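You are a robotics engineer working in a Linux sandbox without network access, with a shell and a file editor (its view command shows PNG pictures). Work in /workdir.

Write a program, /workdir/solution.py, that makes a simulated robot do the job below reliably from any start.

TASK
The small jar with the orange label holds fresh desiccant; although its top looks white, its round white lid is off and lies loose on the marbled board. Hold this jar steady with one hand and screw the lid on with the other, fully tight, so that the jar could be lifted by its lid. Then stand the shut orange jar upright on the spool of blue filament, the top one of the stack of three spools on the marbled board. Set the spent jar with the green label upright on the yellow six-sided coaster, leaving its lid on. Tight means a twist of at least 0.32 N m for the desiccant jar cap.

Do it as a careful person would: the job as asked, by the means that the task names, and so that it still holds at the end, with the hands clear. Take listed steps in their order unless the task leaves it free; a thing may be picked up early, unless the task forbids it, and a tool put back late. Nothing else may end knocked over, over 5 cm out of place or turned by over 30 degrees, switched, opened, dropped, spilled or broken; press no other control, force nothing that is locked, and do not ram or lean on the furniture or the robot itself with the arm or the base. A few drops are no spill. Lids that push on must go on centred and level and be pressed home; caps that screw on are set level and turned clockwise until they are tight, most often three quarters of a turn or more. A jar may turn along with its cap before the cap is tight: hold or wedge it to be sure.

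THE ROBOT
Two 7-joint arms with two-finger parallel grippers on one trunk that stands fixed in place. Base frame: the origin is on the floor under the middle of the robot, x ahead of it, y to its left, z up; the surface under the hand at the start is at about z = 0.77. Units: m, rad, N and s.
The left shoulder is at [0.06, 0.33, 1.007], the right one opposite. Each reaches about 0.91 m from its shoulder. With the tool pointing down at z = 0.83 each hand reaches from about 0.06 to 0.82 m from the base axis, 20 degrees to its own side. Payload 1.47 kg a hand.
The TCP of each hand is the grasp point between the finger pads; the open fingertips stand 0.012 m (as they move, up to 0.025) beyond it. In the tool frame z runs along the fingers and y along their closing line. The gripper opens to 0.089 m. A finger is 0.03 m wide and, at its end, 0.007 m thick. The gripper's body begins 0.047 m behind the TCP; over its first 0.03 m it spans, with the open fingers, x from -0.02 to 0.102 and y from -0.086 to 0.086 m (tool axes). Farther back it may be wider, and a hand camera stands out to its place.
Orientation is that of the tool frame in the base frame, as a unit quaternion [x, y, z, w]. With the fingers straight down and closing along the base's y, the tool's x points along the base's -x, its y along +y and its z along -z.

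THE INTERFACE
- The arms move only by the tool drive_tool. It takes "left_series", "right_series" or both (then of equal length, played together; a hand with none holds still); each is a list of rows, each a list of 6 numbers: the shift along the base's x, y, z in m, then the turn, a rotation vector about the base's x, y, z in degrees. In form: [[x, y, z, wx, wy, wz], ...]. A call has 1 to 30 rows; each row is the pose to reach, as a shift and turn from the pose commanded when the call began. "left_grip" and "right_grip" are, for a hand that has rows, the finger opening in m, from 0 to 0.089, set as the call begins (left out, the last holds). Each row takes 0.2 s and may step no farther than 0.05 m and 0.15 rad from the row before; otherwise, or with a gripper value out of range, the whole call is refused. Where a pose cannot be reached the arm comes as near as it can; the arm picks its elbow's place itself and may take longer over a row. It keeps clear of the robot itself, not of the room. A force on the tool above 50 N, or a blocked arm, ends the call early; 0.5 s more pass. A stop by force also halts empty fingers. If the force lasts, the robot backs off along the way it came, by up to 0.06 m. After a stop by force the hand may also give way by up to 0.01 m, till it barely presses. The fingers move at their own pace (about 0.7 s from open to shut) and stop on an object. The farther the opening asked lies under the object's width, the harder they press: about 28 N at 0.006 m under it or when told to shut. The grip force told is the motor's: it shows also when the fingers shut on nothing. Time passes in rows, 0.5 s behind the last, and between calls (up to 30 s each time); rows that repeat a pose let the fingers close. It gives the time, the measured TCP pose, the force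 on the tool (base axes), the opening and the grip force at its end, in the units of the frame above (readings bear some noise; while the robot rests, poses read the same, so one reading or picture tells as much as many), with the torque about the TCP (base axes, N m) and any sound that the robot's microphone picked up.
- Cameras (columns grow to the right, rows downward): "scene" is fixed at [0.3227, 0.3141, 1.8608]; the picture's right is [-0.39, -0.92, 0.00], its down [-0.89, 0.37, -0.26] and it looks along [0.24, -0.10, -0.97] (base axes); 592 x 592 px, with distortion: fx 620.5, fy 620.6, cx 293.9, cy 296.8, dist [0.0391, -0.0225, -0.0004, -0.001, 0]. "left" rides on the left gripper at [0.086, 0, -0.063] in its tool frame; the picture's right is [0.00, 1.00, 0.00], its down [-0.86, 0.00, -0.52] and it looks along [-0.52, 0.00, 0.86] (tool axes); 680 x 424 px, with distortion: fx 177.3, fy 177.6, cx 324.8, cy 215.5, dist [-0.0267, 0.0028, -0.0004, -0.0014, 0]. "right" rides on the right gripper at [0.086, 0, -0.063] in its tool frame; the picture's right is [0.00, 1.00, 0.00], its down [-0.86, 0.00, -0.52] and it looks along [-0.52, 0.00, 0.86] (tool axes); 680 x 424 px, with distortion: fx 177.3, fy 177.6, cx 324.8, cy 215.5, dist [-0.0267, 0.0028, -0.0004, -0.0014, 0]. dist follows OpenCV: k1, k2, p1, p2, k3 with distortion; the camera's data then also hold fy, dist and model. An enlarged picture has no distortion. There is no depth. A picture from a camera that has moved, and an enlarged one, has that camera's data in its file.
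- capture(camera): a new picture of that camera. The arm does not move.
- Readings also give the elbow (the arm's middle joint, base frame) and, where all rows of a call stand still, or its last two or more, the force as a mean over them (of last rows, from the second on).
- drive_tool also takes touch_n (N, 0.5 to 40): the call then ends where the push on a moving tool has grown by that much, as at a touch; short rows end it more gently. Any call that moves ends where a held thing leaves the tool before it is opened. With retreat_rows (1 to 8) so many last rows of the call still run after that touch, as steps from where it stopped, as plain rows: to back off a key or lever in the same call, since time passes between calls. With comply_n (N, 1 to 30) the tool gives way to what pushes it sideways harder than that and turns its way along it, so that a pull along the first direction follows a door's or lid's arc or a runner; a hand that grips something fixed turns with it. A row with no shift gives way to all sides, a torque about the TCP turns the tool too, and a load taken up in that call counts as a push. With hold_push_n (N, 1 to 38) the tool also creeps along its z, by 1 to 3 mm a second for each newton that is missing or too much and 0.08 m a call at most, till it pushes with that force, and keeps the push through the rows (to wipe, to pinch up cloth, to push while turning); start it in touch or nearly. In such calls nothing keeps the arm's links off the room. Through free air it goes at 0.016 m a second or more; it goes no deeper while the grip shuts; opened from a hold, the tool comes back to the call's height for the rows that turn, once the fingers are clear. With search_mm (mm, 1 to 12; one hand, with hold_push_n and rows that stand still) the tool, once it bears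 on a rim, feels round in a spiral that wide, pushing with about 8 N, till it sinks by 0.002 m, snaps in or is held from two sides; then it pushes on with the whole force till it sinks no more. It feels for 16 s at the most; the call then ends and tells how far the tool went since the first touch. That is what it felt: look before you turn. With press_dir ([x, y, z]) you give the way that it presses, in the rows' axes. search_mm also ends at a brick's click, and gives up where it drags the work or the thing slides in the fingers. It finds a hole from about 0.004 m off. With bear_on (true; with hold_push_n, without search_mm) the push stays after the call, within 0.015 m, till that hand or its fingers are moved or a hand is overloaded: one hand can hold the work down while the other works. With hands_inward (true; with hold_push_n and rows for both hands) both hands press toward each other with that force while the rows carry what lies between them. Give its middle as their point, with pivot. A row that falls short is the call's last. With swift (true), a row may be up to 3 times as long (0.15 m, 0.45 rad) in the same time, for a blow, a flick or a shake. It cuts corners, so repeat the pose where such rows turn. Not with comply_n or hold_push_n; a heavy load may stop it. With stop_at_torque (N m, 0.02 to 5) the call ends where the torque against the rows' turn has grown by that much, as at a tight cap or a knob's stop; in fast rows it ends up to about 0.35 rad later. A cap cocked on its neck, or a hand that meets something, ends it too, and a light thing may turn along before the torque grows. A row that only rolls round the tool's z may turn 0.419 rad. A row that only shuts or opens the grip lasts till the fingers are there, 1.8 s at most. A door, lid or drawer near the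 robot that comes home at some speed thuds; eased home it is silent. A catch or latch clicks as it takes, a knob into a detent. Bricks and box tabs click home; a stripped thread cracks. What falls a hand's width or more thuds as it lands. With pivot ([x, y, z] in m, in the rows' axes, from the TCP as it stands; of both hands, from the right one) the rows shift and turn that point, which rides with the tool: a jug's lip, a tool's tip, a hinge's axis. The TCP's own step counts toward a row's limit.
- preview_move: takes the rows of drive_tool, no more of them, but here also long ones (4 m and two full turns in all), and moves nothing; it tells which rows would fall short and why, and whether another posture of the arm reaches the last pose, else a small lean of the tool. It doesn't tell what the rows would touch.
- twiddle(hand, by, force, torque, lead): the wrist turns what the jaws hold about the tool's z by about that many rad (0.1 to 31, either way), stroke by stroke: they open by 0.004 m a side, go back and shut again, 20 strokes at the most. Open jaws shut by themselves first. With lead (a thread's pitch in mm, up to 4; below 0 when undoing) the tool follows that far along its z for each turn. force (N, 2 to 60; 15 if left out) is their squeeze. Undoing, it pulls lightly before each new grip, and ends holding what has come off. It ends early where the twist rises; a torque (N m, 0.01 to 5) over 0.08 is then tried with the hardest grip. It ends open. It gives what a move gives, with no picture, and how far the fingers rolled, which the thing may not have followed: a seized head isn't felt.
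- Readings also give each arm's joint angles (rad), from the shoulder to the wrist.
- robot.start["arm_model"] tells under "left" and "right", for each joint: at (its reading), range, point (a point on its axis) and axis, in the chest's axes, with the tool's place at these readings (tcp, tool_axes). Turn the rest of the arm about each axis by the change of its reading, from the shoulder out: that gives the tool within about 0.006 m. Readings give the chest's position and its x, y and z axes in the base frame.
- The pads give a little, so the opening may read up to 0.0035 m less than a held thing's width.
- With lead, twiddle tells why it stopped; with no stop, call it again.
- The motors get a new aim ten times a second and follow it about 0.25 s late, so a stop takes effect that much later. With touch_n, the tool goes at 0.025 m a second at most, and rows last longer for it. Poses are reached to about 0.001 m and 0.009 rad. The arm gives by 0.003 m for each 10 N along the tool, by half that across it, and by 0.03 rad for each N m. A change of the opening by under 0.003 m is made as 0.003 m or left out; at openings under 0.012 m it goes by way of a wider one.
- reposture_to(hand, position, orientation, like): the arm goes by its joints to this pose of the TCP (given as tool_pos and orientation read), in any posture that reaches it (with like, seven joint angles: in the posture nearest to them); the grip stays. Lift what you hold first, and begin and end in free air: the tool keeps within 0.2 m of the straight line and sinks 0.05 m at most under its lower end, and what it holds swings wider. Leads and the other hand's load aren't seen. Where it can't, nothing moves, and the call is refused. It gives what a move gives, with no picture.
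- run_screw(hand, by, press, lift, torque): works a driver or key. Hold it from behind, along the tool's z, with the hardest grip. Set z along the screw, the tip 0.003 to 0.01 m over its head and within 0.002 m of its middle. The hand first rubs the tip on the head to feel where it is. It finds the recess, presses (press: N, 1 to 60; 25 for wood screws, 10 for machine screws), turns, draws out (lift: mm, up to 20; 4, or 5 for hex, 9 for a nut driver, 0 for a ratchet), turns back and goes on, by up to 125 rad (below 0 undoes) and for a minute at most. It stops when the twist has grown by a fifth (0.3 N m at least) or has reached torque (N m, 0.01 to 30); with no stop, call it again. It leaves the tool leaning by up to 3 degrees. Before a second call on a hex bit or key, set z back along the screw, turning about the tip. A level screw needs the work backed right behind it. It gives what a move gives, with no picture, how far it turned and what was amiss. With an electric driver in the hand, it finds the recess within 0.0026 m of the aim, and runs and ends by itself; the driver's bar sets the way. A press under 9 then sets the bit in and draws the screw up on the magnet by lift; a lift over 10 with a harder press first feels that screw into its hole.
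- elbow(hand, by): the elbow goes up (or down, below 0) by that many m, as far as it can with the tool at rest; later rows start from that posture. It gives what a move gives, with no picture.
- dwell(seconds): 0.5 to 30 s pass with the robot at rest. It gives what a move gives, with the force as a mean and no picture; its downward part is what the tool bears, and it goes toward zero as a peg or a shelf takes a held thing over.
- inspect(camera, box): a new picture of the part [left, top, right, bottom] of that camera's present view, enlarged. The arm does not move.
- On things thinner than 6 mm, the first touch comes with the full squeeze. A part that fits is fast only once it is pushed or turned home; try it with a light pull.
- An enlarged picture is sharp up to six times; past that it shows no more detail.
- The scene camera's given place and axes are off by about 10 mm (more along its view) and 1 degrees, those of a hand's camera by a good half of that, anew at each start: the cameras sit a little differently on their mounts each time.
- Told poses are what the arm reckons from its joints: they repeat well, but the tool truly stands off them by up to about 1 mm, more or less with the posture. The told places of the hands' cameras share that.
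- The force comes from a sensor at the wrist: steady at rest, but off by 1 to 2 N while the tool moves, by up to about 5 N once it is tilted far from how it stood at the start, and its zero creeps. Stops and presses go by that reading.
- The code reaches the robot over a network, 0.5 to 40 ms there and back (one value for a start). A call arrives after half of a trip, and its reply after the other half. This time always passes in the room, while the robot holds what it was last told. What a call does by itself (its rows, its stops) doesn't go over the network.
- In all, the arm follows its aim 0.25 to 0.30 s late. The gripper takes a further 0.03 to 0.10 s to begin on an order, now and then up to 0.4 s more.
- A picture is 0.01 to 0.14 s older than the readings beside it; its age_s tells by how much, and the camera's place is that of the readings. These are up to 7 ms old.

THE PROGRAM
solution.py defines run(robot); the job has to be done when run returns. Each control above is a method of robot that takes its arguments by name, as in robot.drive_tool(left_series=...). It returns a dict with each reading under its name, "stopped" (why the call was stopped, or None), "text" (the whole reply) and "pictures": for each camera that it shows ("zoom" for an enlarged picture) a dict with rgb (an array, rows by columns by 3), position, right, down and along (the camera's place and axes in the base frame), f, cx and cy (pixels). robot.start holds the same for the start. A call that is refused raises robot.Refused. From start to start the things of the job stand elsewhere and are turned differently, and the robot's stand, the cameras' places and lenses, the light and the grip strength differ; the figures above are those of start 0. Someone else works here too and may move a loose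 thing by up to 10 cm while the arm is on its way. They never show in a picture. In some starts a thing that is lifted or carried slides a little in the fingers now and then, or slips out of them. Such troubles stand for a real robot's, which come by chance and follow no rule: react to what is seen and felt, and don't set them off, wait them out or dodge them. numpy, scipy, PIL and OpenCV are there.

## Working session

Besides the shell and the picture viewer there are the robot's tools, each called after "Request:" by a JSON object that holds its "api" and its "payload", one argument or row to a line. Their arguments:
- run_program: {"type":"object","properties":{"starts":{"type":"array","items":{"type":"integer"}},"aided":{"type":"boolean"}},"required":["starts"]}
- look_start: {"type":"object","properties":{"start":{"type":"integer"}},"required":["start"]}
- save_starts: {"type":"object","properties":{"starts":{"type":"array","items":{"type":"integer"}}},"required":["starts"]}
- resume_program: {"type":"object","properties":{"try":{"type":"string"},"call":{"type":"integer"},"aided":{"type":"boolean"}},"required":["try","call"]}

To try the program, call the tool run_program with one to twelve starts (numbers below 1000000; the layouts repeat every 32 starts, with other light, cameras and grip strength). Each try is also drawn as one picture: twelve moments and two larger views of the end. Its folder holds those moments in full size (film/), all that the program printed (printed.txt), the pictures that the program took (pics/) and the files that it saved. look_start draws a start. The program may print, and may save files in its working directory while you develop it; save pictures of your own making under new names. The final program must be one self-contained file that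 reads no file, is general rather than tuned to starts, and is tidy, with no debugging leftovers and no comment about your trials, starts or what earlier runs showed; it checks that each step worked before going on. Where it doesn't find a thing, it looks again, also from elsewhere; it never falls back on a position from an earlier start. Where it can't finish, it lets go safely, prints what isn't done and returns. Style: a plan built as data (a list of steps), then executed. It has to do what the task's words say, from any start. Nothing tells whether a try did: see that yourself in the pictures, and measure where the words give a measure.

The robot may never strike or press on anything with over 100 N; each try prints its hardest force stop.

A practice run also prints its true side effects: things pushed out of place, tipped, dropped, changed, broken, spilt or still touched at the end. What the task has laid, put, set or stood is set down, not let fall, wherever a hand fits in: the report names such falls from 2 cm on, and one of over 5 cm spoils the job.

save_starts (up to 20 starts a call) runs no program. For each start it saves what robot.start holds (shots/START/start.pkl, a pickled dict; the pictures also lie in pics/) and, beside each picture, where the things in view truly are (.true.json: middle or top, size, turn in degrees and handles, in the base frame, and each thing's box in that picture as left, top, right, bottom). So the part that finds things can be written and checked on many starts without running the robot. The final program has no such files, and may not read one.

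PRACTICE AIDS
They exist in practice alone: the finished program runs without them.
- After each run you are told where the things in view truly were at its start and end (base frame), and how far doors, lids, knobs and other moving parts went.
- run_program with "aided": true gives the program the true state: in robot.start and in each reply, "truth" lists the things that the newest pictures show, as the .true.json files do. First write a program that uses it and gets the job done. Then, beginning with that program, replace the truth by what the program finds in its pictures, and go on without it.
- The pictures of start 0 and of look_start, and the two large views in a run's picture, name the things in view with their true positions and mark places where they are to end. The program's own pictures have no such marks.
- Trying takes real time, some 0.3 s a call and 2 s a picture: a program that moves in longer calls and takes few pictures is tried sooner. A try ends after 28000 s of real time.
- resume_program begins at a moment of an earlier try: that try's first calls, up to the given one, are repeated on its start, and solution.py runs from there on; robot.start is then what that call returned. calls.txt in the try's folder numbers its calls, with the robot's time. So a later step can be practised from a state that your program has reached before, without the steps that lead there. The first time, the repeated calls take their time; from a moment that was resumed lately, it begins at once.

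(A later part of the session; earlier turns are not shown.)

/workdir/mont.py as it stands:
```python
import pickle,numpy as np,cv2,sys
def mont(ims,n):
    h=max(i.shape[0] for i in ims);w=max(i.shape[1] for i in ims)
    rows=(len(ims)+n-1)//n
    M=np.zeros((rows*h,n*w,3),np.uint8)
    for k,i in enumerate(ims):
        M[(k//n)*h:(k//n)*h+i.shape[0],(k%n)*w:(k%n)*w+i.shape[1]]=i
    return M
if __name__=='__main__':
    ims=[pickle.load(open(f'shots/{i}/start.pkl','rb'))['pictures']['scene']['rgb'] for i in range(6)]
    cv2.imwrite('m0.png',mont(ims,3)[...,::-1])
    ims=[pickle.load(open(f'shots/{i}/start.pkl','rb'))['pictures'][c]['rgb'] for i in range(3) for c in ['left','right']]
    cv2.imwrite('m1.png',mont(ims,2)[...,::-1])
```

```bash
cd /workdir; cat src/d_job.py
```

```text
# ---------------------------------------------------------------------------------------------
# The job.

def at(x, y, height, heading, lean=0.0):
    return Pose(np.array([x, y, height], float), float(heading), float(lean))


LEFT_REST = at(0.42, 0.42, 0.38, -20)
LEFT_JOINTS = [-0.55, -0.3, 0.3, 1.8, 0.1, 1.6, 2.55]
RIGHT_REST = at(0.32, -0.03, 0.22, 90, 70)
RIGHT_JOINTS = [0.6, -0.5, 0.0, 2.8, 1.7, 0.8, -2.2]
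FAR_LOOKOUT = at(0.60, 0.40, 0.39, -15, 20)
LOOKOUTS = [at(0.46, 0.42, 0.27, -20), at(0.40, 0.44, 0.25, -170),
            at(0.43, 0.22, 0.24, -90), at(0.42, 0.28, 0.22, -90, 25)]
MORE_LOOKOUTS = [at(0.44, 0.22, 0.20, -30), at(0.52, 0.34, 0.24, -30), at(0.52, 0.55, 0.24, -20),
                 at(0.38, 0.52, 0.20, -90)]

WORK_ZONE = ((0.35, 0.25), (0.47, 0.37))   # where both arms can take their working postures
HOLD_HEADINGS = (90, 82, 98)
HOLD_LEAN, SCREW_LEAN, REACH_LEAN = 70, 25, 30
STROKE = 70                                # degrees that the lid is turned in one grip
PITCH = 0.003                              # how far the lid sinks in one turn
TIGHT, AIM = 0.40, 0.55                    # N m: the least twist that is accepted, and the one sought

HOVER = 0.105                              # height of the TCP at which the fingers clear the jars
JAR_GRIP = 0.035                           # height of the TCP over the foot of a held jar
LID_GRIP = 0.023                           # the same for the lid
FINGERTIP = 0.018                          # how far the open fingers reach beyond the TCP
OPEN, AJAR, SHUT = 0.08, 0.072, 0.04       # finger openings
HELD = (0.051, 0.061)                      # finger openings on a jar or lid

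Load = namedtuple("Load", "name depth origin")


class Job:
    """What is known, and the moves that the steps are made of."""

    def __init__(self, robot):
        self.rig = Rig(robot)
        self.left, self.right = self.rig.left, self.rig.right
        self.scene = None
        self.load = None
        self.surveyed = self.seated = self.tight = self.holding = self.checked = False

    # Looking ---------------------------------------------------------------------------------

    def survey(self):
        """Look over the board from several sides; the first time, calibrate on its pattern too."""
        if self.scene is None:
            self.right.reposture(RIGHT_REST, RIGHT_JOINTS)
            self.left.reposture(LEFT_REST, LEFT_JOINTS)
        self.left.go(self.left.pose._replace(place=self.left.place * [1, 1, 0] + max(self.left.place[2], 0.25) * UP),
                     opening=0.089)
        self.left.go(FAR_LOOKOUT)
        far = grid(*FAR_ZONE, self.rig.floor + SPOOLS.height, 0.05)
        shots = [self.rig.snap(far)]
        for lookouts in (LOOKOUTS, MORE_LOOKOUTS):
            for pose in lookouts:
                self.left.go(pose)
                shots.append(self.rig.snap())
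            if self.scene is None:
                self.rig.mount, self.rig.floor = calibrate(
                    lambda mount: [View(picture, mount) for picture, _ in shots[1:]], ZONE, TABLE_HEIGHT)
                self.scene = Scene([self.rig.view(*shot) for shot in shots[1:]], self.rig.floor)
            views = [self.rig.view(*shot) for shot in shots]
            self.scene.survey(views[:1], views[1:])
            things = self.scene.things
            if len(things) == 5 or set(NAMES) - set(things) == {"lid"} and things["orange"].face != OPEN_JAR:
                break
        self.surveyed, self.seated = True, self.tight

    def look(self, name, enlarged=False):
        """A view of a thing from where the left hand is, without what the hand holds."""
        top = self.scene[name].top(self.scene.board)
        view = self.rig.view(*self.rig.snap(top + 1.6 * self.scene[name].face.outer * RING if enlarged else None))
        if self.load:
            held = Thing(self.scene[self.load.name].face, self.left.place - self.load.depth * UP)
            view.hide(held.corners(self.scene.board))
        return view

    def sight(self, name):
        """Look at a thing again; True if it stands where it was thought to, else note its new place."""
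        thing, view = self.scene[name], self.look(name)
        for half, needed in ((0.008, SURE), (0.12, SURE + 0.15)):
            (score, found), = self.scene.search([view], thing.face, square(thing.place, half, 0.004), thing.place[2])
            if score >= needed:
                if apart(found.place, thing.place) < 0.0035:
                    return True
                self.scene.things[name] = found
                return False
        raise Trouble(f"{NAMES[name]} is no longer where it was")

    def measure(self, name, heading):
        """With the camera straight over a white top, set its place exactly; returns its height."""
        for _ in range(3):
            thing = self.scene[name]
            self.travel(self.over(thing.place, heading), AJAR)
            top, agreeing = measure_disc(self.look(name, True), thing.face, thing.top(self.scene.board))
            if agreeing > 0.6 and apart(top, thing.place) < 0.008:
                thing.place[:2] = top[:2]
                return top[2] - self.scene.board - thing.place[2]
            self.sight(name)
        raise Trouble(f"the outline of {NAMES[name]} is not clear")

    @staticmethod
    def over(place, heading):
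        """The pose in which the camera is straight over a place."""
        return Pose(place * [1, 1, 0] + 0.086 * horizontal(heading) + (HOVER + 0.005) * UP, heading, 0.0)

    # Finding room ----------------------------------------------------------------------------

    def room_for(self, poses, opening, without=(), hand=None, load=None):
        """The least gap that a hand, with its load, leaves to the things around it in these poses."""
        parts = [(hand or self.left).parts(pose, opening) for pose in poses]
        if load:
            parts += [[[*(pose.place - load.depth * UP), SHUT_JAR.outer]] for pose in poses]
        return room(np.vstack(parts), self.scene.posts(without))

    def best_heading(self, poses_for, opening, without, headings=range(-30, -215, -10), liked=-70):
        """The heading whose poses leave the most room and are in reach."""
        def merit(heading):
            return min(self.room_for(poses_for(heading), opening, without), 0.02) - 2e-5 * abs(heading - liked)

        for heading in sorted(headings, key=merit, reverse=True)[:8]:
            if merit(heading) > -0.003 and self.left.reaches(*poses_for(heading)):
                return float(heading)
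        raise Trouble("there is no room for the hand")

    def travel(self, goal, opening=OPEN):
        """Go to a pose by the lowest way that keeps clear of everything."""
        start, load = self.left.pose, self.load
        without = (load.name,) if load else ()

        def gap(poses):
            return self.room_for(poses, self.left.width if load else opening, without, load=load)

        def lifted(pose, height):
            return shifted(pose, max(0, height - pose.place[2]) * UP)

        def ways():
            yield [goal]
            if load:
                middle = blend(start, goal, 0.5)
                for radius, side in itertools.product((0.04, 0.08, 0.12), RING[::2]):
                    if self.scene.margin(middle.place + radius * side) > 0.04:
                        yield [shifted(middle, radius * side), goal]
            for height in (max(start.place[2], goal.place[2]), HOVER + 0.015, 0.2, 0.32):
                yield [lifted(start, height), lifted(goal, height), goal]

        needed = min(0.012, gap([start]), gap([goal])) - 0.002
        for way in ways():
            legs = list(zip([start] + way, way))
            if gap([blend(a, b, part) for a, b in legs for part in np.linspace(0, 1, 16)]) >= needed:
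                for a, b in legs:
                    if b is goal or np.linalg.norm(a.place - b.place) > 0.002 or abs(a.heading - b.heading) > 1:
                        self.left.go(b, 0.025 if load else 0.04, None if load else opening)
                        self.check_load()
                return
        raise Trouble("there is no free way for the hand")

    def hover(self, name, pose_for, opening=OPEN):
        """Go to a pose that depends on a thing's place, following the thing if it has been moved."""
        for _ in range(4):
            pose = pose_for(self.scene[name].place)
            self.travel(pose, opening)
            if self.sight(name):
                return pose
        raise Trouble(f"{NAMES[name]} does not stay in one place")

    # Taking and setting down -----------------------------------------------------------------

    def check_load(self):
        if self.load and not HELD[0] < self.left.width < HELD[1]:
            raise Trouble(f"{NAMES[self.load.name]} is not in the hand")

    def take(self, name, depth, lift):
        """Shut the fingers on a thing whose foot is this deep under the TCP, and lift it."""
        self.left.grip(SHUT)
        self.load = Load(name, depth, self.left.pose)
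        self.check_load()
        self.left.go(shifted(self.left.pose, lift * UP), 0.01)
        self.check_load()

    def take_jar(self, name, lean=0.0, headings=range(-30, -215, -10)):
        def above(place):
            def poses(heading):
                return [Pose(place + height * UP, heading, lean) for height in (HOVER, JAR_GRIP)]
            return poses(self.best_heading(poses, OPEN, (name,), headings))[0]

        pose = self.hover(name, above)
        self.left.creep(shifted(pose, (JAR_GRIP - HOVER) * UP))
        self.take(name, JAR_GRIP, 0.022)

    def set_down(self, pose):
        """Lower the load till it bears on something, at about this pose."""
        if not self.left.feel(shifted(pose, -0.012 * UP)):
            raise Trouble(f"nothing is there to bear {NAMES[self.load.name]}")
        self.check_load()

    def let_go(self, foot):
        """Open the fingers on a load whose foot now is at this height, and rise clear of it."""
        thing, pose = self.scene[self.load.name], self.left.pose
        thing.place = np.array([*pose.place[:2], foot])
        self.load = None
        self.left.grip(AJAR)
        self.left.go(shifted(pose, (foot + HOVER - pose.place[2]) * UP), 0.015)

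    def put_jar(self, place, target=None):
        """Set the held jar down, fingers down, at a place on the board or on the target there."""
        name = self.load.name

        def above(place):
            def poses(heading):
                return [Pose(place + (JAR_GRIP + height) * UP, heading, 0.0) for height in (0.022, 0.0)]
            return poses(self.best_heading(poses, AJAR, (name, target), liked=self.left.pose.heading))[0]

        if target:
            pose = self.hover(target, above)
        else:
            pose = above(place)
            self.travel(pose)
        self.set_down(shifted(pose, -0.022 * UP))
        self.let_go(0.003 if target else 0.0)
        self.sight(name)

    def recover(self):
        """Put back what is held, let go, and take both hands up."""
        self.surveyed = False
        if self.load and HELD[0] < self.left.width < HELD[1]:
            try:
                self.travel(shifted(self.load.origin, 0.02 * UP))
                self.left.feel(shifted(self.load.origin, -0.012 * UP))
            except Trouble:
                self.left.feel(self.left.pose._replace(place=self.left.place * [1, 1, 0]))
        self.load = None
        self.left.grip(max(AJAR, self.left.width))
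        self.back_off()

    def back_off(self):
        """Take the open left hand up and away from the jar, then the right hand off it."""
        pose = self.left.pose
        if pose.place[2] < 0.2:
            away = self.left.rotation.apply([0, 0, -0.05 if self.holding else 0.0])
            self.left.go(shifted(pose, away), 0.015)
            self.left.go(shifted(pose, away * [1, 1, 0] + max(away[2], HOVER + 0.02 - pose.place[2]) * UP), 0.02)
        if self.holding:
            pose = self.right.pose
            self.right.grip(OPEN)
            back = shifted(pose, -0.08 * horizontal(pose.heading) + 0.015 * UP)
            self.right.go(back, 0.015)
            self.right.go(back._replace(place=back.place * [1, 1, 0] + 0.15 * UP))
            self.right.go(RIGHT_REST)
            self.holding = False

    # The work place --------------------------------------------------------------------------

    @staticmethod
    def holding_pose(place, heading, back=0.006):
        return Pose(place * [1, 1, 0] - back * horizontal(heading) + 0.026 * UP, float(heading), HOLD_LEAN)

    def screwing_pose(self, place, heading, top):
        """The pose that grips the lid of a jar at a place, the lid's top being at this height."""
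        pose = Pose(place * [1, 1, 0] + (top - 0.01) * UP, float(heading), SCREW_LEAN)
        return shifted(pose, -self.left.attitude(pose).apply([0.007, 0, 0.02]))

    def work_room(self, place):
        """The room for holding, shutting and taking away a jar at a place, and the holder's heading."""
        without = ("orange", "lid")
        away = max(self.room_for([Pose(place + JAR_GRIP * UP, heading, REACH_LEAN)], OPEN, without)
                   for heading in range(-60, -170, -20))
        options = []
        for heading in HOLD_HEADINGS:
            holding = [self.holding_pose(place, heading, back) for back in (0.006, 0.04, 0.08)]
            turning = [self.screwing_pose(place, heading - 180 + turn * STROKE, SHUT_JAR.height)
                       for turn in (-0.5, -0.25, 0, 0.25, 0.5)]
            options.append((min(self.room_for(holding, OPEN, without, self.right) - 0.005, away, 0.015,
                                self.room_for(turning, AJAR, without), self.scene.margin(place) - 0.035), heading))
        return max(options, key=lambda option: option[0])

    def jar_has_room(self):
        if self.tight or "orange" not in self.scene.things:
            return self.tight
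        place = self.scene["orange"].place
        inside = np.all((place[:2] > np.array(WORK_ZONE[0]) - 0.005) & (place[:2] < np.array(WORK_ZONE[1]) + 0.005))
        return inside and self.work_room(place)[0] >= 0.007

    def move_jar_to_work_place(self):
        def merit(place):
            beside = room(np.array([[*place, SHUT_JAR.outer]]), self.scene.posts(("orange",)))
            return (min(self.work_room(place)[0], beside - 0.01) + 0.05 * min(self.scene.margin(place), 0.1)
                    - 0.02 * apart(place, self.scene["orange"].place))

        self.take_jar("orange")
        self.put_jar(max(grid(*WORK_ZONE, 0, 0.02).reshape(-1, 3), key=merit))

    # The lid ---------------------------------------------------------------------------------

    def set_lid(self):
        """Lay the lid on the neck, and see from above that it has sunk into its seat."""
        jar = self.scene["orange"]
        if "lid" in self.scene.things or jar.face == OPEN_JAR:
            jar.face = OPEN_JAR
            self.take_lid()
            self.lay_lid()
        elif not self.lid_looks_seated():
            self.retake_lid()
            self.lay_lid()
        self.seated = self.seated or self.lid_looks_seated()

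    def lid_heading(self, lid, height):
        jar = self.scene["orange"].place

        def poses(heading):
            return [self.over(lid, heading), Pose(lid * [1, 1, 0] + height * UP, heading, 0.0), self.over(jar, heading)]

        return self.best_heading(poses, AJAR, ("lid",) if height < 0.05 else ("lid", "orange"))

    def take_lid(self):
        def above(place):
            heading = self.lid_heading(place, LID_GRIP)
            self.measure("lid", heading)
            return Pose(self.scene["lid"].place + HOVER * UP, heading, 0.0)

        pose = self.hover("lid", above, AJAR)
        self.left.go(shifted(pose, (0.075 - HOVER) * UP), 0.015)
        touched = self.left.feel(shifted(pose, (FINGERTIP - 0.008 - HOVER) * UP))
        felt = self.left.place[2] - FINGERTIP
        if not touched or abs(self.rig.floor + felt - self.scene.board) > 0.006:
            raise Trouble("the fingers did not come down on the board beside the lid")
        self.rig.floor += felt
        self.left.go(shifted(pose, (LID_GRIP - HOVER) * UP))
        self.take("lid", LID_GRIP, 0.02)

    def retake_lid(self):
        jar = self.scene["orange"]
        foot = jar.face.height - LID.height
        pose = Pose(jar.place + HOVER * UP, self.left.pose.heading, 0.0)
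        self.travel(pose, AJAR)
        self.left.creep(shifted(pose, (foot + LID_GRIP - HOVER) * UP))
        self.scene.things["lid"] = Thing(LID, jar.place + foot * UP)
        jar.face = OPEN_JAR
        self.take("lid", LID_GRIP, 0.025)

    def lay_lid(self):
        heading = self.left.pose.heading
        self.measure("orange", heading)
        jar = self.scene["orange"]
        seat = Pose(jar.place + (SEATED_JAR.height - LID.height + LID_GRIP) * UP, round(heading), 0.0)
        self.left.go(shifted(seat, 0.024 * UP), 0.02)
        self.left.go(shifted(seat, 0.018 * UP))
        self.set_down(seat)
        self.let_go(0.0)
        del self.scene.things["lid"]
        jar.face = SEATED_JAR

    def lid_looks_seated(self):
        jar = self.scene["orange"]
        jar.face = SEATED_JAR
        heading = self.best_heading(lambda heading: [self.over(jar.place, heading)], AJAR, (),
                                    liked=self.left.pose.heading)
        height = self.measure("orange", heading)
        self.seated = height < SEATED_JAR.height + 0.0025
        if not self.seated:
            self.scene["orange"].face = PERCHED_JAR
        return self.seated

    def hold_jar(self, heading):
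        """Grip the jar's body from the side, just over the board, while the left hand watches."""
        place = self.scene["orange"].place
        watching = self.screwing_pose(place, heading - 180, SEATED_JAR.height)
        self.travel(shifted(watching, self.left.attitude(watching).apply([0, 0, -0.07])), AJAR)
        ready = self.holding_pose(place, heading, 0.08)
        self.holding = True
        self.right.go(shifted(ready, 0.11 * UP), opening=OPEN)
        self.check_jar_stayed()
        self.right.go(shifted(ready, 0.05 * UP), 0.02)
        if not self.right.feel(shifted(ready, -0.012 * UP)) or self.right.place[2] > 0.029:
            raise Trouble("the right hand did not come down on the board")
        rise = (self.right.place[2] + 0.003 - ready.place[2]) * UP
        self.right.go(shifted(ready, rise))
        self.check_jar_stayed()
        self.right.creep(shifted(self.holding_pose(place, heading), rise))
        self.right.grip(SHUT)
        if not HELD[0] < self.right.width < HELD[1]:
            raise Trouble("the right hand has not got the jar")
        self.check_jar_stayed()

    def check_jar_stayed(self):
        if not self.sight("orange"):
            raise Trouble("the orange jar has been moved")

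    def moments(self):
        """The clockwise twist about the jar's axis as each of the wrists feels it."""
        axis = self.scene["orange"].place
        return np.array([sign * (hand.read("ft_torque") + np.cross(hand.place - axis, hand.read("wrist_force")))[2]
                         for hand, sign in ((self.left, 1), (self.right, -1))])

    def turn_lid(self, angle, rate, **options):
        """Turn the gripped lid clockwise about the jar's axis, following the thread."""
        count = int(np.ceil(angle / rate))
        parts = [min(1, (k + 1) / count) for k in range(count + 1)]
        pivot = (self.scene["orange"].place - self.left.place) * [1, 1, 0]
        return self.left.drive([[0, 0, -PITCH * angle / 360 * part, 0, 0, -angle * part] for part in parts],
                               pivot=pivot.tolist(), **options)

    def screw_lid(self):
        """Hold the jar and turn the lid, stroke by stroke, till both wrists feel it tight."""
        place = self.scene["orange"].place
        heading = self.work_room(place)[1]
        first, last = heading - 180 + STROKE / 2, heading - 180 - STROKE / 2
        self.hold_jar(heading)
        turned, twists = 0.0, []
        while not self.is_tight(twists):
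            if turned > 900:
                self.seated = False
                raise Trouble("the lid does not take the thread")
            top = max(SHUT_JAR.height, SEATED_JAR.height - PITCH * turned / 360)
            self.left.grip(0.068)
            self.left.go(self.screwing_pose(place, first, top), 0.015)
            zero = self.moments()
            self.left.grip(SHUT)
            if not HELD[0] < self.left.width < HELD[1]:
                raise Trouble("the left hand has not got the lid")
            self.left.drive([[0, 0, -0.0012, 0, 0, 0]])
            while self.left.pose.heading > last + 2 and not self.is_tight(twists):
                if max(twists[-4:], default=0) > 0.13:
                    self.turn_lid(2.5, 2.5)
                else:
                    self.turn_lid(self.left.pose.heading - last, 4, stop_at_torque=0.15)
                twists.append(min(self.moments() - zero))
            turned += first - self.left.pose.heading
        self.check_lid_holds()
        self.tight = True
        self.scene["orange"].face = SHUT_JAR
        print(f"the lid is tight after {turned:.0f} degrees, at {max(twists):.2f} N m")
        self.left.grip(AJAR)
        self.back_off()

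    @staticmethod
    def is_tight(twists):
        """Whether the twist has reached its aim, or stays high while a grip slips."""
        return max(twists, default=0) >= AIM or len(twists) > 8 and min(twists[-8:]) >= TIGHT

    def check_lid_holds(self):
        """Pull lightly at the lid of the held jar: it must bear more than the jar's weight."""
        self.left.grip(0.068)
        before = self.left.read("wrist_force")[2]
        self.left.grip(SHUT)
        self.left.drive([[0, 0, 0.0025, 0, 0, 0]] * 3)
        pull = before - self.left.read("wrist_force")[2]
        self.left.drive([[0, 0, -0.0025, 0, 0, 0]])
        if pull < 2.0:
            self.seated = False
            raise Trouble("the lid does not hold when pulled")

    # The jars' last places -------------------------------------------------------------------

    def orange_is_on_spool(self):
        things = self.scene.things
        return self.tight and "orange" in things and things["orange"].place[2] > SPOOLS.height / 2

    def stand_on_spool(self):
        """Stand the jar on the top flange, on the near side of the hub's hole."""
        def above(place, back=0.045):
            heading = np.degrees(np.arctan2(place[1] - 0.33, place[0] - 0.06)) - 15
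            return Pose(place - back * horizontal(heading) + (SPOOLS.height + JAR_GRIP + 0.025) * UP,
                        heading, REACH_LEAN)

        before = above(self.scene["spool"].place, 0.17)
        self.take_jar("orange", REACH_LEAN, range(-60, -170, -10))
        self.travel(before)
        pose = self.hover("spool", above)
        self.set_down(shifted(pose, -0.025 * UP))
        self.let_go(SPOOLS.height)
        self.sight("orange")
        self.left.go(shifted(before, (HOVER - JAR_GRIP) * UP))

    def green_is_on_coaster(self):
        things = self.scene.things
        return {"green", "coaster"} <= set(things) and apart(things["green"].place, things["coaster"].place) < 0.008

    def set_on_coaster(self):
        place = self.scene["coaster"].place
        self.take_jar("green")
        self.put_jar(place, "coaster")

    def check_result(self):
        self.survey()
        self.left.go(LEFT_REST)
        self.checked = self.orange_is_on_spool() and self.green_is_on_coaster()


# ---------------------------------------------------------------------------------------------
# The plan: what to do, how, how to tell that it is done, and whether it needs the step before.

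Step = namedtuple("Step", "words act is_done follows")

PLAN = [
    Step("find the things", Job.survey, lambda job: job.surveyed, False),
    Step("stand the orange jar where both hands can work", Job.move_jar_to_work_place, Job.jar_has_room, False),
    Step("set the lid on the orange jar", Job.set_lid, lambda job: job.seated, True),
    Step("hold the orange jar and screw its lid tight", Job.screw_lid, lambda job: job.tight, True),
    Step("stand the orange jar on the blue spool", Job.stand_on_spool, Job.orange_is_on_spool, True),
    Step("set the green jar on the coaster", Job.set_on_coaster, Job.green_is_on_coaster, False),
    Step("clear the hands and check the result", Job.check_result, lambda job: job.checked, False),
]
MOST_TRIES = 5


def next_step(job, tries):
    """The first step that is not done and can still be tried."""
    blocked = False
    for step in PLAN:
        if step.is_done(job):
            blocked = False
        elif tries[step] >= MOST_TRIES * (3 if step is PLAN[0] else 1) or (blocked and step.follows):
            if step is PLAN[0]:
                return None
            blocked = True
        else:
            return step
    return None


def run(robot):
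    job, tries = Job(robot), dict.fromkeys(PLAN, 0)
    while step := next_step(job, tries):
        tries[step] += 1
        try:
            step.act(job)
        except (Trouble, robot.Refused) as trouble:
            print(f"{step.words}: {trouble}")
            try:
                job.recover()
            except (Trouble, robot.Refused) as trouble:
                print(f"while letting go: {trouble}")
    undone = [step.words for step in PLAN if not (job.scene and step.is_done(job))]
    print("not done: " + "; ".join(undone) if undone else "all done")
```

View /workdir/m0.png

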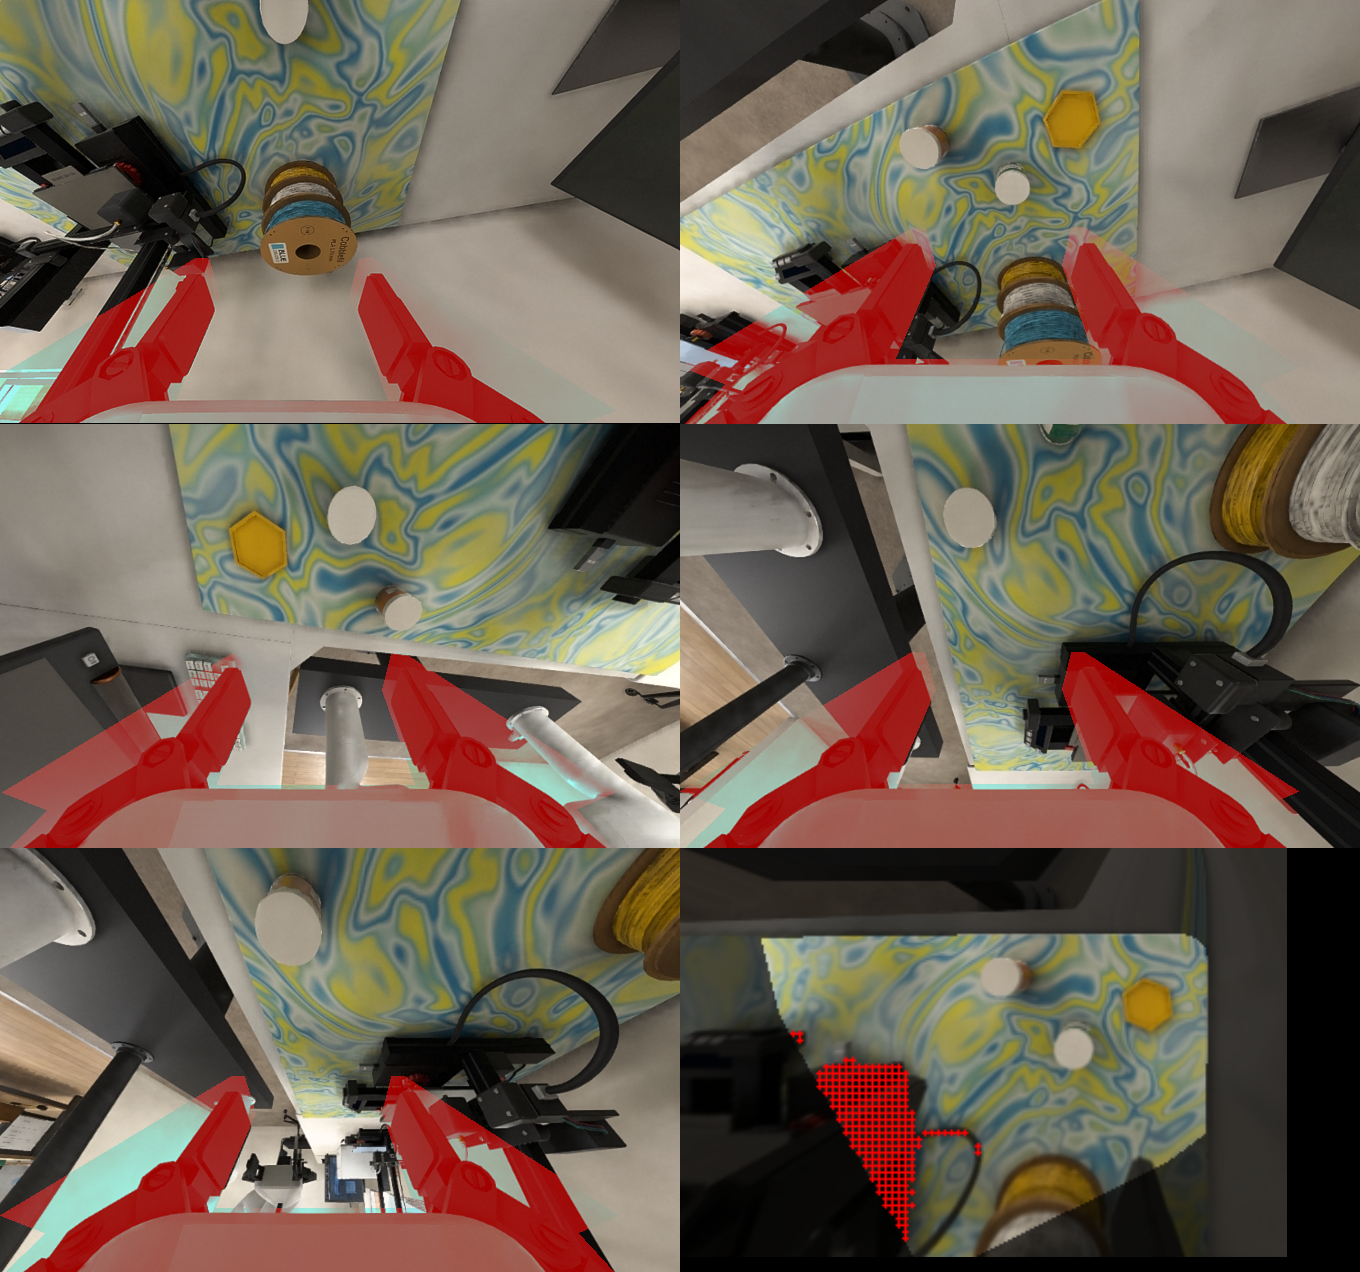

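```bash
cd /workdir; ls -la --time-style=full-iso runs/011_start3 | head -20; ls -la --time-style=full-iso runs/011_start3/pics | head -20; ls runs; cat dev/lg.sh; cat dev/v7.py; head -30 runs/011_start3/calls.txt
```

```text
total 139508
drwxr-xr-x  4 agent agent      4096 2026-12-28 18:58:16.442957964 +0000 .
drwxr-xr-x 16 agent agent      4096 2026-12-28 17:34:04.754744892 +0000 ..
-rw-r--r--  1 agent agent     10458 1970-01-01 00:00:00.000000000 +0000 calls.txt
drwxr-xr-x  2 agent agent      4096 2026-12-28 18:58:15.666957931 +0000 film
-rw-r--r--  1 agent agent   1345080 1970-01-01 00:00:00.000000000 +0000 film.png
-rw-r--r--  1 agent agent     86581 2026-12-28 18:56:32.122400994 +0000 log.txt
drwxr-xr-x  2 agent agent     12288 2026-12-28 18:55:36.541242470 +0000 pics
-rw-r--r--  1 agent agent       994 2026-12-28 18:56:32.138953564 +0000 printed.txt
-rw-r--r--  1 agent agent     52759 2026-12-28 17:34:04.757776156 +0000 solution.py
-rw-r--r--  1 agent agent 141319777 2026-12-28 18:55:36.710951226 +0000 surveys.pkl
total 66484
drwxr-xr-x 2 agent agent  12288 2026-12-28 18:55:36.541242470 +0000 .
drwxr-xr-x 4 agent agent   4096 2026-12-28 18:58:16.442957964 +0000 ..
-rw-r--r-- 1 agent agent    276 1970-01-01 00:00:00.000000000 +0000 000_left.json
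-rw-r--r-- 1 agent agent 376004 1970-01-01 00:00:00.000000000 +0000 000_left.png
-rw-r--r-- 1 agent agent    269 1970-01-01 00:00:00.000000000 +0000 000_right.json
-rw-r--r-- 1 agent agent 451713 1970-01-01 00:00:00.000000000 +0000 000_right.png
-rw-r--r-- 1 agent agent    274 1970-01-01 00:00:00.000000000 +0000 000_scene.json
-rw-r--r-- 1 agent agent 602938 1970-01-01 00:00:00.000000000 +0000 000_scene.png
-rw-r--r-- 1 agent agent    279 1970-01-01 00:00:00.000000000 +0000 006_left.json
-rw-r--r-- 1 agent agent 390076 1970-01-01 00:00:00.000000000 +0000 006_left.png
-rw-r--r-- 1 agent agent    199 1970-01-01 00:00:00.000000000 +0000 007_zoom.json
-rw-r--r-- 1 agent agent 392566 1970-01-01 00:00:00.000000000 +0000 007_zoom.png
-rw-r--r-- 1 agent agent    279 1970-01-01 00:00:00.000000000 +0000 009_left.json
-rw-r--r-- 1 agent agent 397662 1970-01-01 00:00:00.000000000 +0000 009_left.png
-rw-r--r-- 1 agent agent    282 1970-01-01 00:00:00.000000000 +0000 012_left.json
-rw-r--r-- 1 agent agent 386465 1970-01-01 00:00:00.000000000 +0000 012_left.png
-rw-r--r-- 1 agent agent    274 1970-01-01 00:00:00.000000000 +0000 014_left.json
-rw-r--r-- 1 agent agent 404973 1970-01-01 00:00:00.000000000 +0000 014_left.png
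-rw-r--r-- 1 agent agent    278 1970-01-01 00:00:00.000000000 +0000 016_left.json
003_start0
004_start4
005_start0
006_start4
007_start4
008_start4
009_start4
010_start1
010_start2
010_start3
010_start5
010_start6
010_start7
011_start3
#!/bin/sh
# usage: lg.sh run from to
sed -n "$2,$3p" runs/$1/log.txt | sed -e 's/ q \[.*//' -e "s/('jar', \[500, 420, 815\], -90.0, 0),\? \?//" -e "s/('cap', \[500, 420, 842\], -90.0, 0),\? \?//" -e 's/; the commanded.*//' -e 's/stopped in row//' -e 's/the force on the tool changed by as much as was asked/TOUCH/' -e "s/[][',()]//g" | grep -v '^[<>] \(sight\|best_heading\) [a-z0]' | cut -c1-170
import pickle,time,sys,glob
sys.path.insert(0,'.')
for f in 'a_vision b_scene'.split(): exec(open(f'src/{f}.py').read())
from mont import mont
from PIL import Image
np.set_printoptions(precision=3,suppress=True,linewidth=200)
def load(S):
    V=[]
    for pic,o,a,h in S['views']:
        v=View(pic,np.zeros(6)); v.origin,v.axes,v.hidden=o,a,h.copy(); V.append(v)
    return V
if __name__=='__main__':
    SS=pickle.load(open('runs/011_start3/surveys.pkl','rb'))
    for S in SS[:4]:
        V=load(S)
        for p in ((0.5,0.42,0.848),(0.392,0.311,0.848)):
            print(len(V),p,[{k:round(float(x),2) for k,x in label_shares([v],np.array(p)).items()} for v in V[:5]])
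    V=load(SS[2]); sc=Scene(V[1:5],SS[2]['board'])
    ims=[]
    for v in V[:5]:
        im=v.picture['rgb'].copy(); im[v.hidden>0,0]=160; ims.append(im)
    im=(np.exp(V[1].sample(sc.area)[0])-10).clip(0,255).astype(np.uint8); im[sc.margins==0]//=3
    for x,y,_,_ in sc.fixed: cv2.circle(im,(int((y+.3)/.004),int((x-.16)/.004)),1,(255,0,0),-1)
    ims.append(cv2.resize(im,None,fx=2.2,fy=2.2))
    Image.fromarray(mont(ims,2)).save('m0.png')
1 2.5 s reposture_to
2 3.7 s reposture_to
3 4.7 s drive_tool
4 6.4 s drive_tool
5 6.5 s capture
6 6.5 s inspect
7 8.3 s drive_tool
8 8.3 s capture
9 13.4 s drive_tool
10 13.5 s capture
11 16.6 s drive_tool
12 16.7 s capture
13 18.2 s drive_tool
14 18.2 s capture
15 25.4 s preview_move
16 27.2 s drive_tool
17 27.2 s capture
18 30.8 s drive_tool
19 31.9 s drive_tool
20 33.3 s drive_tool
21 33.6 s preview_move
22 34.7 s drive_tool
23 36.8 s drive_tool
24 37.8 s drive_tool
25 39.5 s drive_tool
26 39.6 s capture
27 39.6 s preview_move
28 41.5 s drive_tool
29 41.6 s capture
30 41.6 s inspect
```

```bash
cd /workdir; for d in runs/*; do s=$(stat -c %Y $d/solution.py); e=$(stat -c %Y $d/printed.txt); f=$(stat -c %Y $d/film); echo "$d start $(date -u -d @$s +%H:%M:%S) run $((e-s)) s, film +$((f-e)) s; calls $(wc -l < $d/calls.txt) last $(tail -1 $d/calls.txt) pics $(ls $d/pics/*.png | wc -l)"; done; nproc; uptime
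```

```text
runs/003_start0 start 15:19:09 run 57 s, film +27 s; calls 19 last 19 9.8 s inspect pics 15
runs/004_start4 start 15:28:19 run 246 s, film +109 s; calls 46 last 46 35.9 s capture pics 16
runs/005_start0 start 15:35:40 run 136 s, film +98 s; calls 15 last 15 24.8 s capture pics 4
runs/006_start4 start 15:42:18 run 280 s, film +136 s; calls 65 last 65 38.0 s inspect pics 16
runs/007_start4 start 15:51:06 run 723 s, film +124 s; calls 99 last 99 78.8 s capture pics 16
runs/008_start4 start 16:12:50 run 725 s, film +109 s; calls 145 last 145 127.5 s capture pics 29
runs/009_start4 start 16:27:50 run 741 s, film +121 s; calls 162 last 162 124.0 s capture pics 41
runs/010_start1 start 16:46:08 run 537 s, film +114 s; calls 75 last 75 76.4 s drive_tool pics 36
runs/010_start2 start 16:46:56 run 451 s, film +30 s; calls 71 last 71 62.4 s capture pics 35
runs/010_start3 start 16:46:08 run 503 s, film +119 s; calls 75 last 75 71.9 s drive_tool pics 36
runs/010_start5 start 16:46:58 run 191 s, film +30 s; calls 45 last 45 29.5 s capture pics 24
runs/010_start6 start 16:46:03 run 512 s, film +117 s; calls 75 last 75 73.5 s drive_tool pics 36
runs/010_start7 start 16:46:07 run 526 s, film +116 s; calls 75 last 75 74.6 s drive_tool pics 36
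runs/011_start3 start 17:34:04 run 4948 s, film +103 s; calls 483 last 483 765.4 s drive_tool pics 172
2
 19:02:55 up  4:11,  0 users,  load average: 0.03, 0.04, 0.00
```

```bash
cd /workdir; cat runs/011_start3/printed.txt; dev/lg.sh 011_start3 150 300
```

```text
set the lid on the orange jar: stopped in row 4 (left hand): the held thing left the tool; the commanded pose is now the measured one
hold the orange jar and screw its lid tight: stopped in row 6 (left hand): the torque grew by the amount asked; the commanded pose is now the measured one
hold the orange jar and screw its lid tight: the orange jar has been moved
hold the orange jar and screw its lid tight: stopped in row 9 (left hand): the torque grew by the amount asked; the commanded pose is now the measured one
hold the orange jar and screw its lid tight: the orange jar has been moved
set the green jar on the coaster: the coaster is no longer where it was
set the green jar on the coaster: the coaster does not stay in one place
set the green jar on the coaster: the coaster is no longer where it was
not done: set the lid on the orange jar; hold the orange jar and screw its lid tight; stand the orange jar on the blue spool; clear the hands and check the result
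calls 483 real 4946
  #83 cap jar 391 311 815 83.0 0 ter 442 546 789 97.0 0 cap 391 311 845 -95.0 0 
  search h0.065 0.95 0.391 0.311 0.0
< sight True
  place 0.3913 0.3119 0.    
  #84 t112.4 r 0.3918 0.3057 0.812 w 0.0799 F 0.0 0.1 0.6 Tz -0.02 -0.04 {touch_n: 5}  
  #85 t113.6 r 0.3919 0.3057 0.8123 w 0.0569 F 0.2 -0.1 1.2 Tz -0.01 -0.03 {right_grip: 0.04}  
  #86 cap jar 392 312 815 83.0 0 ter 442 546 789 97.0 0 cap 392 312 845 -95.0 0 
  search h0.065 1.0 0.392 0.311 0.0
< sight True
  place 0.3913 0.3119 0.    
  #87 t114.9 l 0.3918 0.3438 0.9257 w 0.0677 F 0.1 -0.1 0.1 Tz -0.02 -0.05 {left_grip: 0.068}  
  #88 t116.6 l 0.39 0.3141 0.8617 w 0.0677 F 0.0 0.2 -0.1 Tz -0.03 -0.01 {}  
  #89 t117.6 l 0.3899 0.3141 0.8619 w 0.0581 F -0.4 0.1 1.0 Tz -0.02 -0.01 {left_grip: 0.04}  
  #90 t118.3 l 0.3899 0.3141 0.8619 w 0.0581 F -0.5 -0.4 2.0 Tz -0.02 -0.01 {}  
  #91 t122.7 l 0.393 0.3147 0.861 w 0.0581 F -0.4 -0.4 3.0 Tz 0.04 -0.08 {stop_at_torque: 0.15}  
  #92 t123.6 l 0.3935 0.3136 0.8599 w 0.0679 F -0.1 0.0 0.0 Tz 0.01 -0.07 {left_grip: 0.068}  
  #93 t126.3 l 0.3894 0.3142 0.8618 w 0.0679 F -0.1 0.1 0.1 Tz -0.02 -0.05 {}  
  #94 t127.7 l 0.3895 0.3143 0.862 w 0.0576 F 0.7 0.5 0.0 Tz -0.01 -0.06 {left_grip: 0.04}  
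  #95 t128.4 l 0.3898 0.314 0.862 w 0.0576 F -0.6 1.5 2.8 Tz -0.02 -0.1 {}  
  #96 t132.8 l 0.393 0.3142 0.8611 w 0.0576 F 1.4 2.1 2.6 Tz 0.04 -0.05 {stop_at_torque: 0.15}  
  #97 t133.7 l 0.3927 0.3137 0.8591 w 0.0679 F 0.1 -0.2 -0.2 Tz -0.02 0.01 {left_grip: 0.068}  
  #98 t136.7 l 0.3897 0.3133 0.8616 w 0.0679 F 0.0 0.2 -0.1 Tz -0.02 -0.03 {}  
  #99 t137.6 l 0.3899 0.3135 0.8618 w 0.0581 F 0.5 0.7 0.5 Tz -0.01 -0.03 {left_grip: 0.04}  
  #100 t138.4 l 0.39 0.3135 0.8618 w 0.0581 F -1.5 -0.1 5.1 Tz 0.0 -0.06 {}  
  #101 t142.7 l 0.3932 0.3136 0.8611 w 0.0581 F -0.2 -0.1 4.4 Tz 0.01 -0.02 {stop_at_torque: 0.15}  
  #102 t144.1 l 0.3931 0.3135 0.8611 w 0.0684 F 0.0 -0.1 0.0 Tz -0.02 -0.05 {left_grip: 0.068}  
  #103 t147.0 l 0.3892 0.314 0.8584 w 0.0684 F 0.1 0.2 0.2 Tz -0.03 -0.02 {}  
  #104 t148.0 l 0.3891 0.3143 0.8582 w 0.0576 F 1.0 1.0 0.4 Tz 0.01 -0.04 {left_grip: 0.04}  
  #105 t148.7 l 0.3892 0.3143 0.8582 w 0.0576 F -0.5 0.2 3.1 Tz 0.01 -0.06 {}  
  #106 t150.3 l 0.3899 0.315 0.8582 w 0.0576 F 1.5 -0.3 0.5 Tz -0.12 0.15 {stop_at_torque: 0.15}  6 left hand: the torque grew by the amount asked
! screw_lid  6 left hand: the torque grew by the amount asked
> recover
  #107 t151.3 l 0.3905 0.315 0.8582 w 0.072 F 0.1 0.0 0.0 Tz -0.01 0.0 {left_grip: 0.072}  
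  #108 t152.8 l 0.3823 0.3349 0.9039 w 0.072 F -0.1 0.0 -0.1 Tz 0.0 0.01 {}  
  #109 t153.8 l 0.3829 0.3349 0.9101 w 0.072 F 0.0 0.0 -0.2 Tz -0.03 -0.01 {}  
  #110 t154.7 r 0.3917 0.3055 0.8122 w 0.0797 F 0.1 0.3 1.2 Tz -0.02 -0.01 {right_grip: 0.08}  
  #111 t156.7 r 0.391 0.2254 0.8272 w 0.0797 F 0.2 0.2 0.8 Tz -0.02 -0.02 {}  
  #112 t158.0 r 0.3911 0.2255 0.9365 w 0.0797 F -0.1 0.2 1.4 Tz -0.03 -0.05 {}  
  #113 t160.1 r 0.3199 -0.0301 1.0051 w 0.0797 F 0.3 0.3 1.0 Tz -0.02 -0.01 {}  
> survey
  #114 t161.7 l 0.3824 0.3346 1.0362 w 0.0888 F 0.0 0.2 -0.2 Tz -0.02 0.0 {left_grip: 0.089}  
  #115 t164.1 l 0.6009 0.3999 1.1751 w 0.0888 F -0.1 0.0 -0.1 Tz -0.01 -0.03 {}  
  #116 cap jar 392 311 815 82.0 0 ter 442 546 789 97.0 0 
  #118 t165.9 l 0.4594 0.4198 1.0559 w 0.0888 F 0.0 0.1 -0.1 Tz -0.01 -0.03 {}  
  #119 cap jar 392 311 815 82.0 0 ter 442 546 789 97.0 0 cap 392 311 843 40.0 0
  #120 t171.1 l 0.4004 0.4404 1.0362 w 0.0888 F 0.0 -0.1 0.0 Tz -0.01 0.01 {}  
  #121 cap jar 392 311 815 82.0 0 ter 442 546 789 97.0 0 cap 392 311 843 40.0 0
  #122 t174.3 l 0.4297 0.22 1.0258 w 0.0888 F 0.0 0.2 -0.1 Tz -0.01 -0.04 {}  
  #123 cap jar 392 311 815 82.0 0 ter 442 546 789 97.0 0 cap 392 311 843 40.0 0 
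  #124 t175.8 l 0.4205 0.2799 1.0058 w 0.0888 F 0.1 -0.2 0.0 Tz -0.01 -0.05 {}  
  #125 cap jar 392 311 815 82.0 0 ter 442 546 789 97.0 0 cap 392 311 843 40.0 0 
  search h0.198 0.85 0.813 0.383 0.0
  search h0.059 0.54 0.5 0.42 0.0 0.48 0.387 0.31 0.0
  search h0.062 0.95 0.5 0.42 0.0 0.78 0.392 0.311 0.0
  search h0.071 0.9 0.498 0.421 0.0 0.61 0.393 0.314 0.0
  search h0.062 0.63 0.803 0.471 0.198
  search h0.007 0.61 0.44 0.544 0.0
  search h0.012 0.42 0.511 0.416 0.0
  #126 t184.1 l 0.4398 0.2201 0.9859 w 0.0888 F -0.1 0.2 0.1 Tz 0.0 -0.05 {}  
  #127 cap jar 392 311 815 82.0 0 ter 442 546 789 97.0 0 cap 392 311 843 40.0 0 
  #128 t185.9 l 0.5194 0.3406 1.0258 w 0.0888 F -0.1 0.1 0.0 Tz -0.02 0.03 {}  
  #129 cap jar 392 311 815 82.0 0 ter 442 546 789 97.0 0 cap 392 311 843 40.0 0
  #130 t187.9 l 0.5201 0.5497 1.0255 w 0.0888 F 0.0 0.1 0.0 Tz -0.02 0.01 {}  
  #131 cap jar 392 311 815 82.0 0 ter 442 546 789 97.0 0 cap 392 311 843 40.0 0
  #132 t190.7 l 0.3802 0.5194 0.9858 w 0.0888 F 0.3 0.1 0.0 Tz -0.01 0.02 {}  
  #133 cap jar 392 311 815 82.0 0 ter 442 546 789 97.0 0 cap 392 311 843 40.0 0
  search h0.198 0.85 0.813 0.383 0.0
  search h0.059 0.54 0.499 0.418 0.0 0.46 0.387 0.31 0.0
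  search h0.062 0.93 0.5 0.42 0.0 0.75 0.392 0.311 0.0
  search h0.071 0.68 0.498 0.42 0.0 0.55 0.392 0.313 0.0
  search h0.062 0.63 0.803 0.471 0.198
  search h0.007 0.54 0.441 0.544 0.0
  search h0.012 0.3 0.674 0.361 0.0
things {spool: 0.813 0.383 0.0 0.198 orange: 0.392 0.311 0.0 0.062 green: 0.5 0.42 0.0 0.062 coaster: 0.441 0.544 0.0 0.007} mount  0.004   0.0084  0.0026 -0.0062 -0.004 
> set_lid
< best_heading -90.0
> measure orange -90.0
  #135 t201.8 l 0.3923 0.2249 0.8966 w 0.072 F -0.1 0.1 0.0 Tz -0.01 -0.01 {left_grip: 0.072}  
  #136 cap jar 392 311 815 82.0 0 ter 442 546 789 97.0 0 cap 392 311 843 40.0 0 
  disc 0.3929 0.3113 0.8487 1.0
< measure 0.06295724253053248
  place 0.3929 0.3113 0.    
> screw_lid
> hold_jar 90
  #138 t203.5 l 0.3921 0.3436 0.9245 w 0.072 F 0.0 -0.2 -0.2 Tz 0.0 -0.04 {left_grip: 0.072}  
  #139 t205.8 r 0.3929 0.2309 0.9219 w 0.0797 F -0.2 0.6 1.0 Tz -0.01 -0.06 {right_grip: 0.08}  
  #140 cap jar 392 311 815 82.0 0 ter 442 546 789 97.0 0 cap 392 311 843 40.0 0 
  search h0.065 0.69 0.393 0.314 0.0
< sight True
  place 0.3929 0.3113 0.    
  #141 t207.4 r 0.3929 0.2315 0.8623 w 0.0797 F -0.3 0.5 0.8 Tz -0.01 -0.07 {}  
  #142 t211.1 r 0.3929 0.2309 0.8089 w 0.0797 F 0.2 0.2 1.2 Tz -0.01 -0.01 {touch_n: 3}  16 right hand: TOUCH
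  #143 t212.0 r 0.3929 0.2309 0.8119 w 0.0797 F -0.1 0.1 1.0 Tz -0.01 -0.05 {}  
  #144 cap jar 392 311 815 82.0 0 ter 442 546 789 97.0 0 cap 392 311 843 40.0 0 
  search h0.065 0.95 0.393 0.314 0.0
< sight True
  place 0.3929 0.3113 0.    
  #145 t215.8 r 0.3929 0.306 0.8122 w 0.0797 F 0.1 0.2 1.0 Tz -0.02 -0.02 {touch_n: 5}  
  #146 t217.0 r 0.3927 0.3059 0.8118 w 0.0569 F -0.1 0.2 1.2 Tz -0.02 -0.05 {right_grip: 0.04}  
  #147 cap jar 393 312 815 82.0 0 ter 442 546 789 97.0 0 cap 393 312 843 40.0 0 
  search h0.065 0.99 0.394 0.315 0.0
< sight False
  place 0.3939 0.3153 0.    
! hold_jar the orange jar has been moved
! screw_lid the orange jar has been moved
> recover
  #148 t217.8 l 0.3924 0.3434 0.9246 w 0.072 F -0.1 0.1 -0.2 Tz -0.02 -0.04 {left_grip: 0.072}  
  #149 t219.3 l 0.3917 0.3648 0.9696 w 0.072 F -0.2 -0.1 -0.2 Tz 0.0 -0.05 {}  
  #150 t220.2 l 0.393 0.3642 0.9696 w 0.072 F -0.1 -0.1 -0.1 Tz 0.0 -0.06 {}  
  #151 t221.2 r 0.3927 0.3058 0.8118 w 0.0797 F 0.0 0.1 1.4 Tz -0.01 -0.05 {right_grip: 0.08}  
  #152 t223.2 r 0.393 0.2254 0.8267 w 0.0797 F 0.4 0.4 0.8 Tz 0.0 0.02 {}  
  #153 t224.5 r 0.3928 0.2265 0.9367 w 0.0797 F 0.0 0.4 0.8 Tz 0.0 -0.04 {}  
  #154 t226.7 r 0.3194 -0.0306 1.0049 w 0.0797 F 0.2 0.3 1.1 Tz 0.0 0.0 {}  
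> survey
  #155 t227.8 l 0.3923 0.364 1.0357 w 0.0888 F 0.0 0.0 -0.2 Tz -0.03 -0.02 {left_grip: 0.089}  
  #156 t230.7 l 0.6006 0.3999 1.1757 w 0.0888 F 0.0 0.2 -0.3 Tz -0.02 -0.02 {}  
  #157 cap jar 393 312 815 82.0 0 ter 442 546 789 97.0 0 
  #159 t232.7 l 0.4594 0.4206 1.0565 w 0.0888 F -0.4 -0.3 0.1 Tz -0.01 -0.05 {}  
  #160 cap jar 393 312 815 82.0 0 ter 442 546 789 97.0 0 cap 393 312 843 40.0 0
  #161 t237.9 l 0.4002 0.4396 1.0353 w 0.0888 F 0.1 0.2 0.0 Tz -0.02 0.0 {}  
  #162 cap jar 393 312 815 82.0 0 ter 442 546 789 97.0 0 cap 393 312 843 40.0 0
  #163 t241.1 l 0.4302 0.2205 1.0264 w 0.0888 F 0.0 0.1 -0.2 Tz -0.02 -0.02 {}  
  #164 cap jar 393 312 815 82.0 0 ter 442 546 789 97.0 0 cap 393 312 843 40.0 0 
  #165 t242.7 l 0.42 0.2794 1.0052 w 0.0888 F -0.2 -0.2 -0.2 Tz 0.0 -0.04 {}  
  #166 cap jar 393 312 815 82.0 0 ter 442 546 789 97.0 0 cap 393 312 843 40.0 0 
  search h0.198 0.86 0.814 0.382 0.0
  search h0.059 0.53 0.504 0.422 0.0 0.49 0.389 0.31 0.0
  search h0.062 0.94 0.5 0.42 0.0 0.77 0.393 0.311 0.0
  search h0.071 0.92 0.499 0.421 0.0 0.63 0.395 0.315 0.0
  search h0.062 0.64 0.799 0.468 0.198
  search h0.007 0.63 0.44 0.545 0.0
  search h0.012 0.4 0.512 0.417 0.0
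  #167 t250.2 l 0.4399 0.2201 0.9863 w 0.0888 F -0.1 0.1 0.1 Tz -0.01 0.0 {}  
  #168 cap jar 393 312 815 82.0 0 ter 442 546 789 97.0 0 cap 393 312 843 40.0 0 
  #169 t251.9 l 0.5202 0.3407 1.0254 w 0.0888 F -0.1 0.0 0.1 Tz -0.01 -0.03 {}  
  #170 cap jar 393 312 815 82.0 0 ter 442 546 789 97.0 0 cap 393 312 843 40.0 0
  #171 t254.0 l 0.5194 0.5493 1.0255 w 0.0888 F -0.1 0.1 -0.1 Tz -0.01 -0.04 {}  
  #172 cap jar 393 312 815 82.0 0 ter 442 546 789 97.0 0 cap 393 312 843 40.0 0
  #173 t256.8 l 0.3806 0.52 0.9858 w 0.0888 F 0.1 0.0 -0.4 Tz 0.0 -0.03 {}  
  #174 cap jar 393 312 815 82.0 0 ter 442 546 789 97.0 0 cap 393 312 843 40.0 0
  search h0.198 0.86 0.814 0.382 0.0
  search h0.059 0.53 0.498 0.417 0.0 0.47 0.389 0.31 0.0
  search h0.062 0.93 0.5 0.42 0.0 0.75 0.393 0.312 0.0
  search h0.071 0.68 0.498 0.42 0.0 0.57 0.394 0.315 0.0
  search h0.062 0.64 0.799 0.468 0.198
```

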